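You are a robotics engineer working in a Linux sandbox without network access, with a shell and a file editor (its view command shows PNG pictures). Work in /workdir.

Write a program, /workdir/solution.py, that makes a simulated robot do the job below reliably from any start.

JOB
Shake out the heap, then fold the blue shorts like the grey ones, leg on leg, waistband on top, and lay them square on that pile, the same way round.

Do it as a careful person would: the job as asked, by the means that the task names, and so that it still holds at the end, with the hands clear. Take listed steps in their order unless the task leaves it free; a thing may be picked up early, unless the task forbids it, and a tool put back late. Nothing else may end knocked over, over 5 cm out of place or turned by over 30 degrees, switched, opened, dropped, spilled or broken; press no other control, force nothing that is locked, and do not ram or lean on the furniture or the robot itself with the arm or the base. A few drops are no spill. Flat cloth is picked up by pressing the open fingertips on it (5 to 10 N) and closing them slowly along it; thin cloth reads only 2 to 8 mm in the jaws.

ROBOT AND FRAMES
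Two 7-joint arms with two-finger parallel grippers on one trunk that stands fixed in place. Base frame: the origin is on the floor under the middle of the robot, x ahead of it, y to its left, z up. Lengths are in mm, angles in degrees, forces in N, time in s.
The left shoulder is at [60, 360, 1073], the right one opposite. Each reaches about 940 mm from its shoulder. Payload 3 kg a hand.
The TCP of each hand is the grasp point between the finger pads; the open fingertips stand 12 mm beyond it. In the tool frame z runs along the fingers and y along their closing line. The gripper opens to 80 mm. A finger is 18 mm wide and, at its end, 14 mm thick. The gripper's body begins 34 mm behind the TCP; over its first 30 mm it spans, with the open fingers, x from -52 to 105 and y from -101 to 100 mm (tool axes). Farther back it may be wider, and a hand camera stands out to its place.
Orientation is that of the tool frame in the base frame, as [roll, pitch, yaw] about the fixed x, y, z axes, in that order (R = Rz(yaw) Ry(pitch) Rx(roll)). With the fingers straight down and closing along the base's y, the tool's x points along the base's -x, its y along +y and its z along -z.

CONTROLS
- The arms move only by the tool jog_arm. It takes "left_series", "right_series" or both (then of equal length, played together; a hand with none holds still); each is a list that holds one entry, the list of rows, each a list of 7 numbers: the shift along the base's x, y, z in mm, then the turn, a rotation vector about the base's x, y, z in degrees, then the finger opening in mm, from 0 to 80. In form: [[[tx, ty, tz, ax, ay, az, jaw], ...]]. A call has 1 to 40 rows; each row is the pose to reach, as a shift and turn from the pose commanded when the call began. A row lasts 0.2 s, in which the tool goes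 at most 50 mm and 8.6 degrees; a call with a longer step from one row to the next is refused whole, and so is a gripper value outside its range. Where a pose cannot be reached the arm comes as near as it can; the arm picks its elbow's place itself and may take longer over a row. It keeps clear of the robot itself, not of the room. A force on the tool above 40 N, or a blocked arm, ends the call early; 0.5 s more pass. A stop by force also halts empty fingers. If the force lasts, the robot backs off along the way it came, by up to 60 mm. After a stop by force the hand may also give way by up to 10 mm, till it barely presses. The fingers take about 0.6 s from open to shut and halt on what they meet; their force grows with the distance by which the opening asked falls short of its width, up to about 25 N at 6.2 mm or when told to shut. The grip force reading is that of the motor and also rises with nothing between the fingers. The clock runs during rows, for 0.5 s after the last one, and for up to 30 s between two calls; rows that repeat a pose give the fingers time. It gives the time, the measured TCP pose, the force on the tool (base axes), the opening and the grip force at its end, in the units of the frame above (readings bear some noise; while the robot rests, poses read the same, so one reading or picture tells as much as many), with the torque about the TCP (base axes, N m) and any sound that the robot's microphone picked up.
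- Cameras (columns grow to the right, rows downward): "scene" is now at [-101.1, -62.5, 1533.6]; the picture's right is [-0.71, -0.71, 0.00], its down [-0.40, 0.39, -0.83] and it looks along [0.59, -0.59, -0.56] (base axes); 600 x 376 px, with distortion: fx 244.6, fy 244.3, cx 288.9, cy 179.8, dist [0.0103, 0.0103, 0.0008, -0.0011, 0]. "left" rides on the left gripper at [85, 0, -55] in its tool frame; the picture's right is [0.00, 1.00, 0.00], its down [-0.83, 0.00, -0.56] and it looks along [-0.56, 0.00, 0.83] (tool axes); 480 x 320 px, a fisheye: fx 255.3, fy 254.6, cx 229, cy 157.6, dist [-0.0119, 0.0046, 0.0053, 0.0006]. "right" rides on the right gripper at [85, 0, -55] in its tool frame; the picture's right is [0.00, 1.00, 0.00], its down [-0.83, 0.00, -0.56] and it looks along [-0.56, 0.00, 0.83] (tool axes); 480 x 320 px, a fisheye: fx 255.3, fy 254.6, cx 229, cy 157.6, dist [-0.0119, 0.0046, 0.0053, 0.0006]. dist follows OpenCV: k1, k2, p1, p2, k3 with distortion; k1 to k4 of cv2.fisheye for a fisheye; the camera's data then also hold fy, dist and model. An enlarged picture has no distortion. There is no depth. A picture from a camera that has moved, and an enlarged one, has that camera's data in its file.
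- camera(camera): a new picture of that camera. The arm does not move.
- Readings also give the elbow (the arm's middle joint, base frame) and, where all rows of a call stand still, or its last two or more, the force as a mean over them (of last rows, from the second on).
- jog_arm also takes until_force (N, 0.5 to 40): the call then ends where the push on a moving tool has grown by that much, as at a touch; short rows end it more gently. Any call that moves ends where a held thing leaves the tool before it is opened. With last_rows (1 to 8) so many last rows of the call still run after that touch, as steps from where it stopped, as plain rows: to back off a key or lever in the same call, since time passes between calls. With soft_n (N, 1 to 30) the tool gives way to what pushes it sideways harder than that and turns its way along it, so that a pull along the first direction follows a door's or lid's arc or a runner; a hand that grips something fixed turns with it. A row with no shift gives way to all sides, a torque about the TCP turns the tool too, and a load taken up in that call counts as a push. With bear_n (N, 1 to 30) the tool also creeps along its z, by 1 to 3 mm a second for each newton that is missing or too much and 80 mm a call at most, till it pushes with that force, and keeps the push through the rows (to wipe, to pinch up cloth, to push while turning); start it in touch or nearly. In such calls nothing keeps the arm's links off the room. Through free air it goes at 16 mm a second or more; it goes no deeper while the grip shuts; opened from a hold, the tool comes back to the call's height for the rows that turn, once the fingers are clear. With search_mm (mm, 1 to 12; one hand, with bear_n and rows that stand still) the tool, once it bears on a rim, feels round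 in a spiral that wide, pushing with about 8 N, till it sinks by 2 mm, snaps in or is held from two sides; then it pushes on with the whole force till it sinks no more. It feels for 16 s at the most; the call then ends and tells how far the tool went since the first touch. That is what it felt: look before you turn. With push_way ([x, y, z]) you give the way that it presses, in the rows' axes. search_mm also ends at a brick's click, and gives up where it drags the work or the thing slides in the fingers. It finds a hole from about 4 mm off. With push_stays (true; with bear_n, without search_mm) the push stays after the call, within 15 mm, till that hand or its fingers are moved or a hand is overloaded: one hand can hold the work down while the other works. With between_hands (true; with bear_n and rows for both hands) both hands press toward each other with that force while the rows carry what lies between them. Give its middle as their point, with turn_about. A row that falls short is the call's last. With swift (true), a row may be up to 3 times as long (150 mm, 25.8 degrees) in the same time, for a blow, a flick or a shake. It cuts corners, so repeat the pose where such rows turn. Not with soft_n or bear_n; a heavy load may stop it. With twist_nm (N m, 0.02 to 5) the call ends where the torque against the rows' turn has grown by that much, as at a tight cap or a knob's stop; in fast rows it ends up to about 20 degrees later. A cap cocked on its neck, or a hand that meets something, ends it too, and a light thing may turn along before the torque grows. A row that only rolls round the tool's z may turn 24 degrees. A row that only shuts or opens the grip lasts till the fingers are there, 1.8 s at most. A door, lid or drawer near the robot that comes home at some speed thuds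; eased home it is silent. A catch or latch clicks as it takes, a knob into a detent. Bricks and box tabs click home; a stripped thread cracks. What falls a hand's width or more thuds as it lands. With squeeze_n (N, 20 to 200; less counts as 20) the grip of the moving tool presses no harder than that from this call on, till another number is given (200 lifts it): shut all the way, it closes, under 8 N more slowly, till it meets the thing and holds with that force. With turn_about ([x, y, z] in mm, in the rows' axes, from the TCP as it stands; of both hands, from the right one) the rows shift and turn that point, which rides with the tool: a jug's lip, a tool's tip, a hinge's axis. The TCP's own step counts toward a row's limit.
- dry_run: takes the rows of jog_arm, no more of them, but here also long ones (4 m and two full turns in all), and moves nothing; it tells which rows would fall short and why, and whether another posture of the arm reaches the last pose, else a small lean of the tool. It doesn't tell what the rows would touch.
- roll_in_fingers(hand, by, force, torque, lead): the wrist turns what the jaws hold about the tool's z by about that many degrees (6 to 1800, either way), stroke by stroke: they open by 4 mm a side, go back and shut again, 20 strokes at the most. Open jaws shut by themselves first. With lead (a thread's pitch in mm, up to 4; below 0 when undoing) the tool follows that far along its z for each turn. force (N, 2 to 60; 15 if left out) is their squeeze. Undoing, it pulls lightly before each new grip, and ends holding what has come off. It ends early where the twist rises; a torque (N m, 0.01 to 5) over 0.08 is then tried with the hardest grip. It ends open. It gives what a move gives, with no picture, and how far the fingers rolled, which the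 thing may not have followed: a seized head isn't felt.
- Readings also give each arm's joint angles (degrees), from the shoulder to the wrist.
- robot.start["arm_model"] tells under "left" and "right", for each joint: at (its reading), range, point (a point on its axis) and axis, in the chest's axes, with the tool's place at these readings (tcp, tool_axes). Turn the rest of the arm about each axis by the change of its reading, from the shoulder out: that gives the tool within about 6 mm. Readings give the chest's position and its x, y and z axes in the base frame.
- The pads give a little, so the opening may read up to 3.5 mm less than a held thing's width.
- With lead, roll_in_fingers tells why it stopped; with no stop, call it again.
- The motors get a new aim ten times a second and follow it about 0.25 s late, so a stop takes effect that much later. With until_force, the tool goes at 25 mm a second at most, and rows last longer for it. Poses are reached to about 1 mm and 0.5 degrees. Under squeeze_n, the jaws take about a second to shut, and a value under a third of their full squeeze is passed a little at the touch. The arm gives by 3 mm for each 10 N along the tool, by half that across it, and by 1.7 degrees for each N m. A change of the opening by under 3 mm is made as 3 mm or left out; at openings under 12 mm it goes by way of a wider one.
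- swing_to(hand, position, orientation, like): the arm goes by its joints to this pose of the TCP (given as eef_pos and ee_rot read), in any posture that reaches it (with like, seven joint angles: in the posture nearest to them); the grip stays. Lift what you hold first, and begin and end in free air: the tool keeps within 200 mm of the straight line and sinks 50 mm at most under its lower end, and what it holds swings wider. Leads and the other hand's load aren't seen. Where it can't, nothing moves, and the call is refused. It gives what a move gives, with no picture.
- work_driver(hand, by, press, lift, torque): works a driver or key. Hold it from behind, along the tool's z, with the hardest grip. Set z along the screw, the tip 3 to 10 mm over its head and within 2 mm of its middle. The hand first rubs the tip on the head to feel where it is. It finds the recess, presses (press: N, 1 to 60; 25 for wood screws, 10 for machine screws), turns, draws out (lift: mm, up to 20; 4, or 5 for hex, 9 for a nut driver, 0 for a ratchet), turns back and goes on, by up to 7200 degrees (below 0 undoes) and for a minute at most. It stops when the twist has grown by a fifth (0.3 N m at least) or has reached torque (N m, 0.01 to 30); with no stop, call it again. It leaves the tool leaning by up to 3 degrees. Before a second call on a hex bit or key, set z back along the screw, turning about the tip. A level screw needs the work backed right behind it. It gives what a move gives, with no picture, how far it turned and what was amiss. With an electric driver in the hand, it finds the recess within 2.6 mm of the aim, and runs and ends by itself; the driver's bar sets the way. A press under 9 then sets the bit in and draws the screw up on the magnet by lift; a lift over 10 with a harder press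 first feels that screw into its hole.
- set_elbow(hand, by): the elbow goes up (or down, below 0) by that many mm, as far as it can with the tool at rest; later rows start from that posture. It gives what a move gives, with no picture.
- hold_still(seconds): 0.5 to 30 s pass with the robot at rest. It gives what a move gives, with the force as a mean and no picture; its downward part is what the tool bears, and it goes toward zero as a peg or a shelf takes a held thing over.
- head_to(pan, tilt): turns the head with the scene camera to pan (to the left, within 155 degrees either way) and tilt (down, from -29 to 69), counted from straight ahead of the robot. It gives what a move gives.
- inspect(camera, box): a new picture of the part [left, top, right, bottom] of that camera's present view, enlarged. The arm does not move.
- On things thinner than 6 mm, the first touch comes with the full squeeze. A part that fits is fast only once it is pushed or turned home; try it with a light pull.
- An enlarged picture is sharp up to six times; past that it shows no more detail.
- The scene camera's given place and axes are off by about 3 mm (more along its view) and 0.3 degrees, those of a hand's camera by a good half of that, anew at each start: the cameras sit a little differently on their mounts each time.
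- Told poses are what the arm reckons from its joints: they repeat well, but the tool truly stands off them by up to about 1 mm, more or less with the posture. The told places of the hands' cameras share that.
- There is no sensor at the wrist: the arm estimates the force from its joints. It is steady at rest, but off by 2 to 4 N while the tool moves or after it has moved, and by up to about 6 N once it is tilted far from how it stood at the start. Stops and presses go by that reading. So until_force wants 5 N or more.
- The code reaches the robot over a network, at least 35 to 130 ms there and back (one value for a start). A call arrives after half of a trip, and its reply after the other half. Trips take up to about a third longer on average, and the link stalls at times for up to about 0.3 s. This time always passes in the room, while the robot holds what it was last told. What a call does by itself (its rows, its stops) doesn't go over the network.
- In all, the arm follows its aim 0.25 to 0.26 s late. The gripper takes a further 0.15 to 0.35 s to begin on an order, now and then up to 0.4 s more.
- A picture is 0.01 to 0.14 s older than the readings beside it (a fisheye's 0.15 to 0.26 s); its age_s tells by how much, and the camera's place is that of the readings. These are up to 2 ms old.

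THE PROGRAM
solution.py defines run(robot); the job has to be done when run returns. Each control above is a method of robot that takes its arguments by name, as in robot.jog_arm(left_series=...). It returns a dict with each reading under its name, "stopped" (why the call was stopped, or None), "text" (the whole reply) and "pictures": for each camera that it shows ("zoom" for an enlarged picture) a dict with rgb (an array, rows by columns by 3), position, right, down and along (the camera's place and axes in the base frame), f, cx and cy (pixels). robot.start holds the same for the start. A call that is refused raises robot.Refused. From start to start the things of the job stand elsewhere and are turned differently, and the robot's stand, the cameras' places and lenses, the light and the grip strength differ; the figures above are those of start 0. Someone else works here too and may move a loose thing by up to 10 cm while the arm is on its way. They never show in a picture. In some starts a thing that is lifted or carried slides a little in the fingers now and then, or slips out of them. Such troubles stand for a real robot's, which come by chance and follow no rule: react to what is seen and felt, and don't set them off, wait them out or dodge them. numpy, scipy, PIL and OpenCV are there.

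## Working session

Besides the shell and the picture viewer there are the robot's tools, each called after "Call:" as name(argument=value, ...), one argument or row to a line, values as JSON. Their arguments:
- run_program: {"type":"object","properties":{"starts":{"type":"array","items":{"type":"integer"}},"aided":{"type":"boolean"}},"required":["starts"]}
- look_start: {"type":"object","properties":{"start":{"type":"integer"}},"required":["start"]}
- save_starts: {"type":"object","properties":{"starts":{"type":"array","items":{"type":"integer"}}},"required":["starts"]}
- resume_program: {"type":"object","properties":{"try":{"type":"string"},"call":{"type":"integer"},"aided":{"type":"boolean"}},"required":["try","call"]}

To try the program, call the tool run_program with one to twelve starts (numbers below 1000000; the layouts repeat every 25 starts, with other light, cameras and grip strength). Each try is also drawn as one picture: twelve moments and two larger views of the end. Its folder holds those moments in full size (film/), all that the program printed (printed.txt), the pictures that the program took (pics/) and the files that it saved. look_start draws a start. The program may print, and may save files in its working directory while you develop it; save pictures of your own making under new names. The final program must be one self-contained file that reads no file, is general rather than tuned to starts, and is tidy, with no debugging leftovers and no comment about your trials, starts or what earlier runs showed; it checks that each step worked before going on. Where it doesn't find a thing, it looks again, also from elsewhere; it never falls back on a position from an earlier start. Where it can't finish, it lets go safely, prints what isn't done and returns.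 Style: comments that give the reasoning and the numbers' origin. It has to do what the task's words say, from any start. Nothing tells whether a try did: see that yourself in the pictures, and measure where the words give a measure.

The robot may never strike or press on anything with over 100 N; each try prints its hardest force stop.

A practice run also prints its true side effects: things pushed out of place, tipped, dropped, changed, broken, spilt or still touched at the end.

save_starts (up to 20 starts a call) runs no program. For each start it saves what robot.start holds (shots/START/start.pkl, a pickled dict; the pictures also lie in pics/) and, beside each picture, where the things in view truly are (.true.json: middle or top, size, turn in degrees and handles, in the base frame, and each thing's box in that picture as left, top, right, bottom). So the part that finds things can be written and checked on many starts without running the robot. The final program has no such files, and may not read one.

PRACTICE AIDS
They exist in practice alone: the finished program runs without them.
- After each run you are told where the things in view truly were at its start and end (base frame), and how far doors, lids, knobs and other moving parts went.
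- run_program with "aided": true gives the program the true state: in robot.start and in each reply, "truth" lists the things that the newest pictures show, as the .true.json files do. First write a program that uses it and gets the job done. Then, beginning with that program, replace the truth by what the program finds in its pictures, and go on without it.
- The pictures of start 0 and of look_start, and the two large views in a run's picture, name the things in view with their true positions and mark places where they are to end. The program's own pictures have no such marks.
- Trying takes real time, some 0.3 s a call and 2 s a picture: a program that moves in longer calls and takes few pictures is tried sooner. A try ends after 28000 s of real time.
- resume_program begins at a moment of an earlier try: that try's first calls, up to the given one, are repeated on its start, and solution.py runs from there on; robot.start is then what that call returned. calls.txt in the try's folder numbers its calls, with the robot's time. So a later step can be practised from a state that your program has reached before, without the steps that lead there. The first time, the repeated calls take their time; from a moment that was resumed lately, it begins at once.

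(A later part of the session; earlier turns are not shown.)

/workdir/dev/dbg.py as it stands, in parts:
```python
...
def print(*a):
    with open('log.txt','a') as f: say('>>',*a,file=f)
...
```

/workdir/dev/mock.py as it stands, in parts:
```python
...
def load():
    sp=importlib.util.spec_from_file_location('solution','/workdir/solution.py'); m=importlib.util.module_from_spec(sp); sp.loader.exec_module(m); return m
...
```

View /workdir/v1.png

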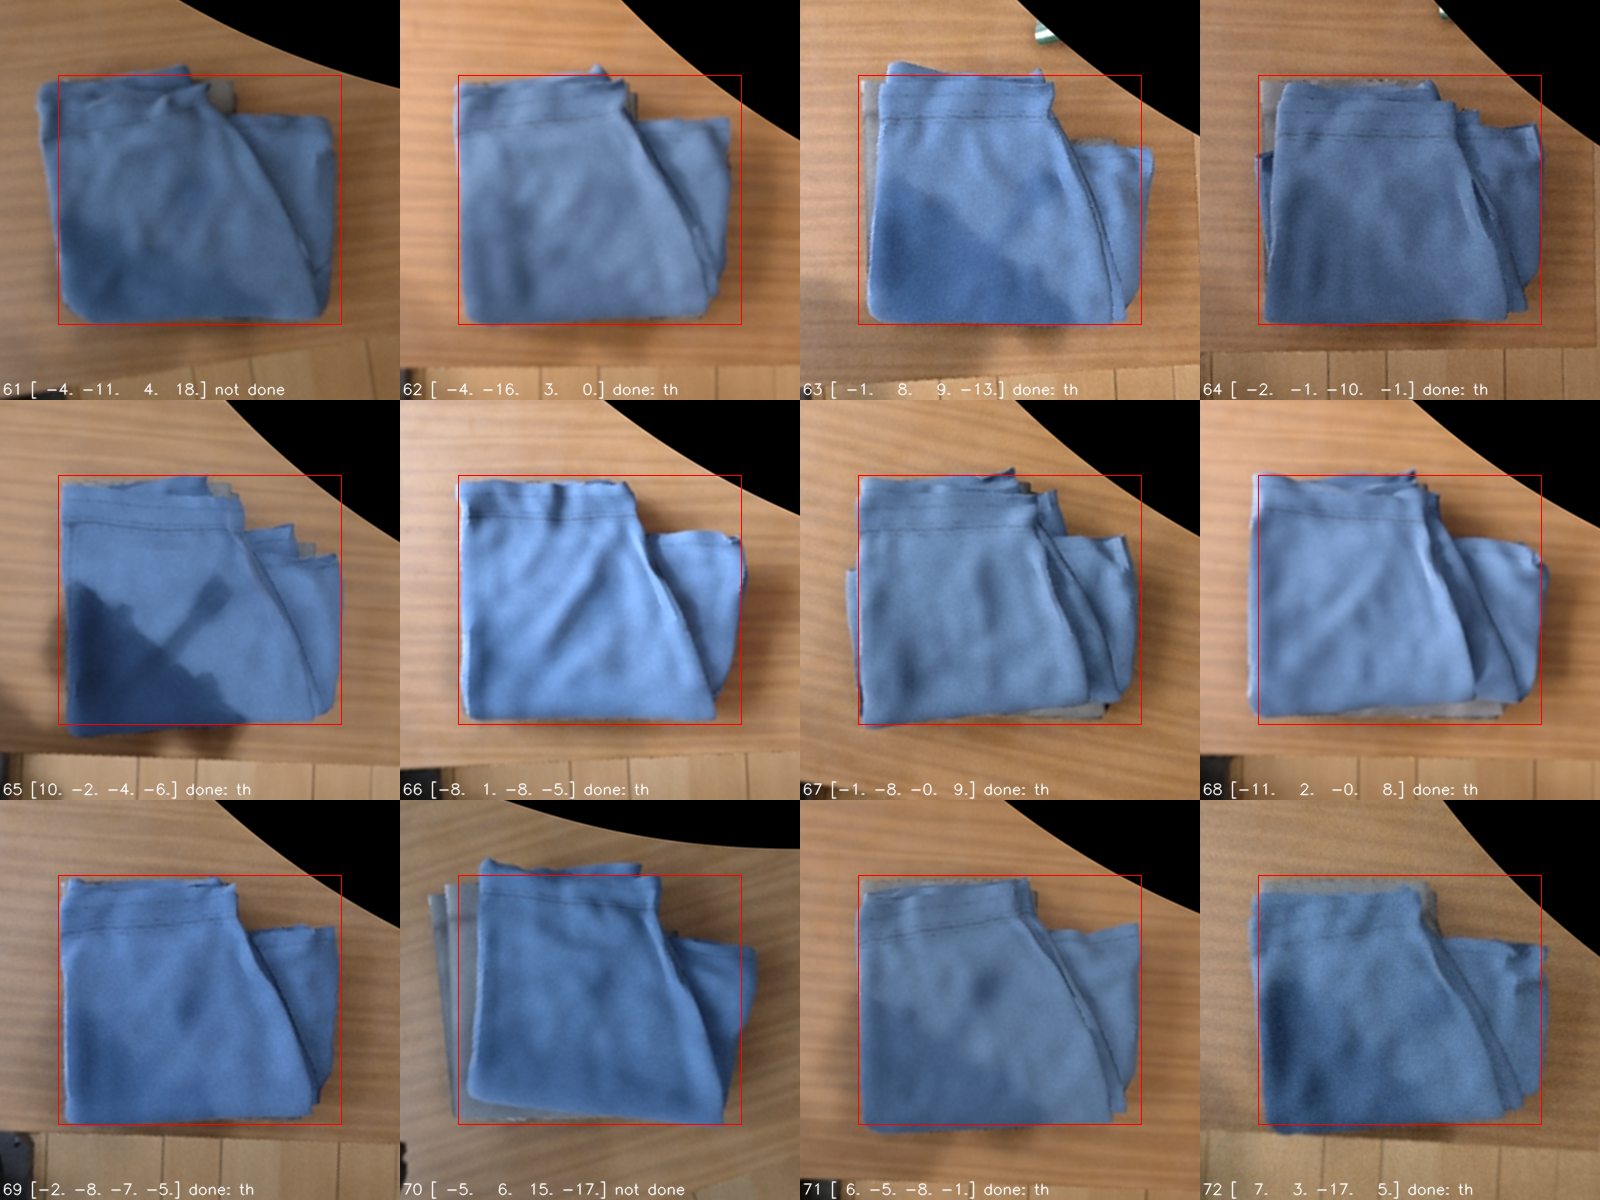

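View /workdir/runs/034_start61/film.png

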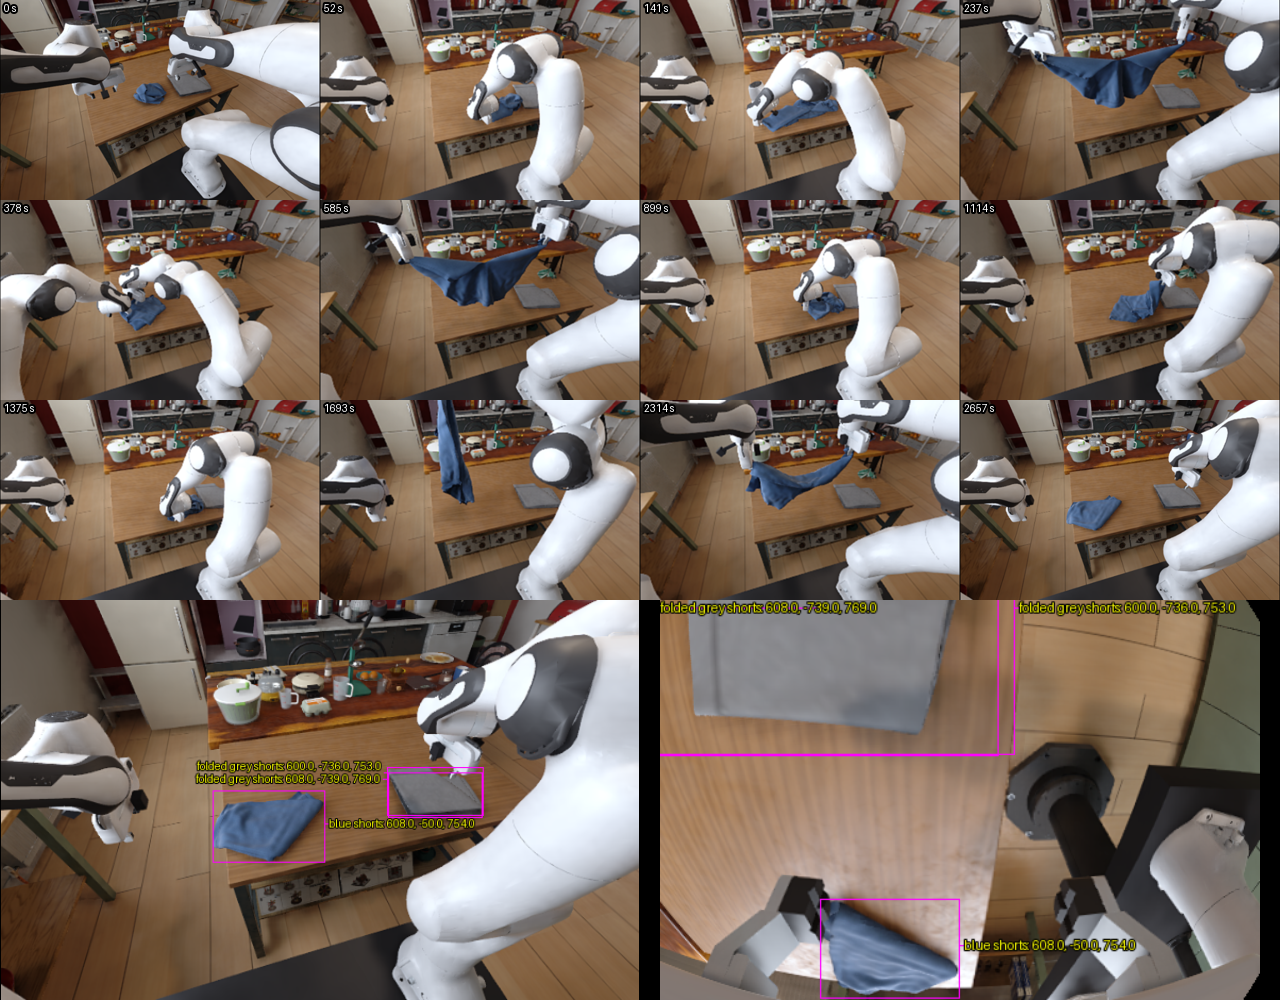

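View /workdir/runs/034_start70/film.png

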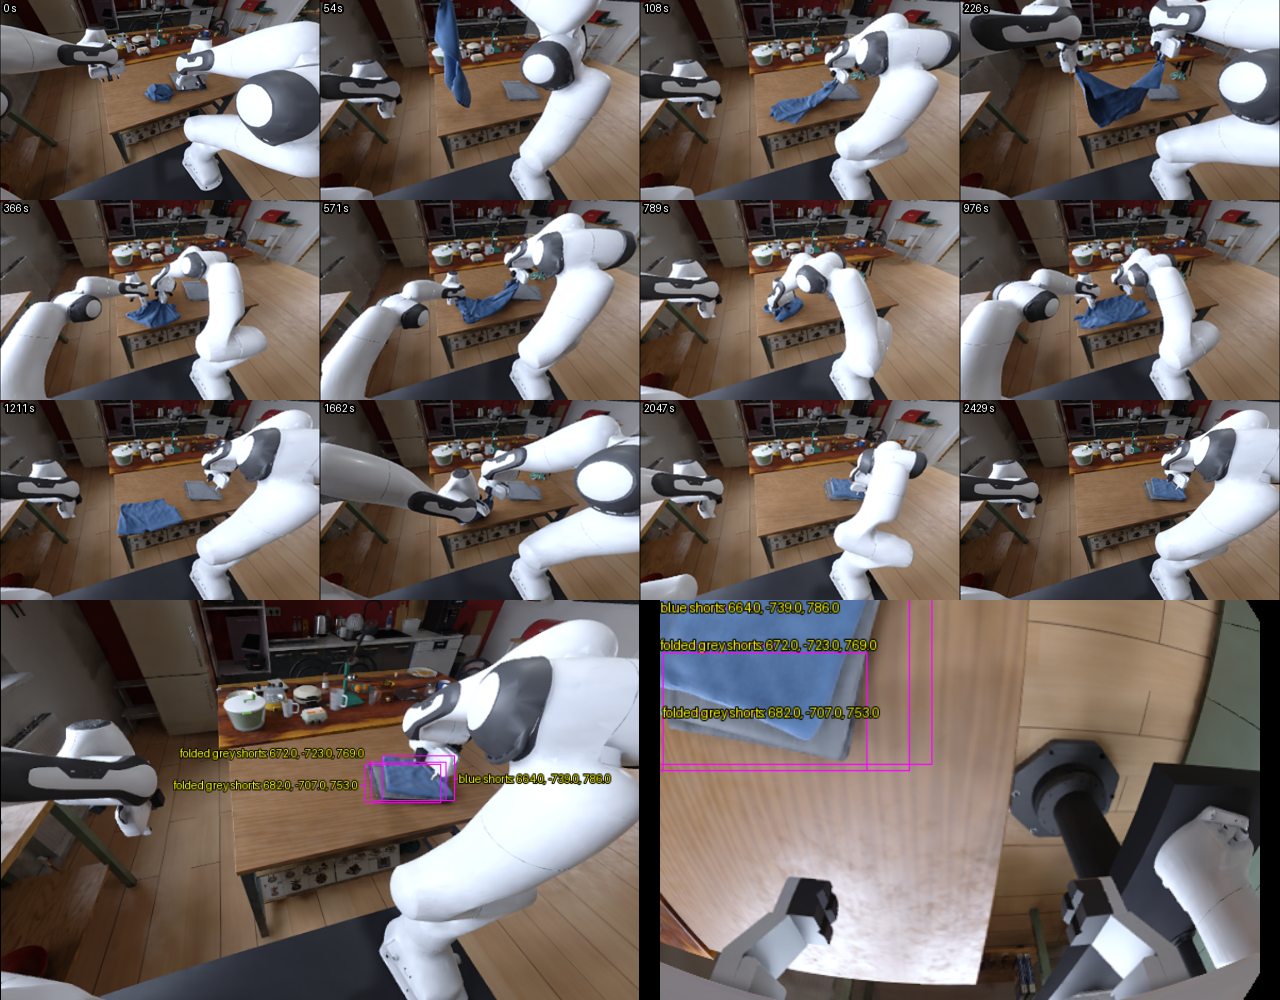

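```bash
cd /workdir; ls shots | tr '\n' ' '; echo; python3 - <<'E'
import json,glob
for f in glob.glob('/workdir/shots/20/**/*.true.json',recursive=True):
    d=json.load(open(f)); d=d if isinstance(d,list) else d.get('things',d)
    for t in d:
        if isinstance(t,dict) and 'grey' in t.get('name',''): print(f[-22:],{k:t[k] for k in t if k in('centre','middle','yaw')})
E
echo slips: $(grep -c -e 'lost the cloth' -e 'left the tool' runs/034*/printed.txt | tr '\n' ' '); cmp solution.py runs/034_start72/solution.py && echo 'final file = tested file'; grep -n -i -E 'open\(|imwrite|pickle|truth|start [0-9]|trial|debug|TODO' solution.py; python3 -m py_compile solution.py && echo compiles
```

```text
0 1 10 11 12 13 14 15 16 17 18 19 2 20 21 22 23 24 3 4 5 6 7 8 9 
slips: runs/034_start61/printed.txt:0 runs/034_start62/printed.txt:0 runs/034_start63/printed.txt:0 runs/034_start64/printed.txt:0 runs/034_start65/printed.txt:0 runs/034_start66/printed.txt:0 runs/034_start67/printed.txt:0 runs/034_start68/printed.txt:0 runs/034_start69/printed.txt:0 runs/034_start70/printed.txt:0 runs/034_start71/printed.txt:0 runs/034_start72/printed.txt:0
final file = tested file
compiles
```

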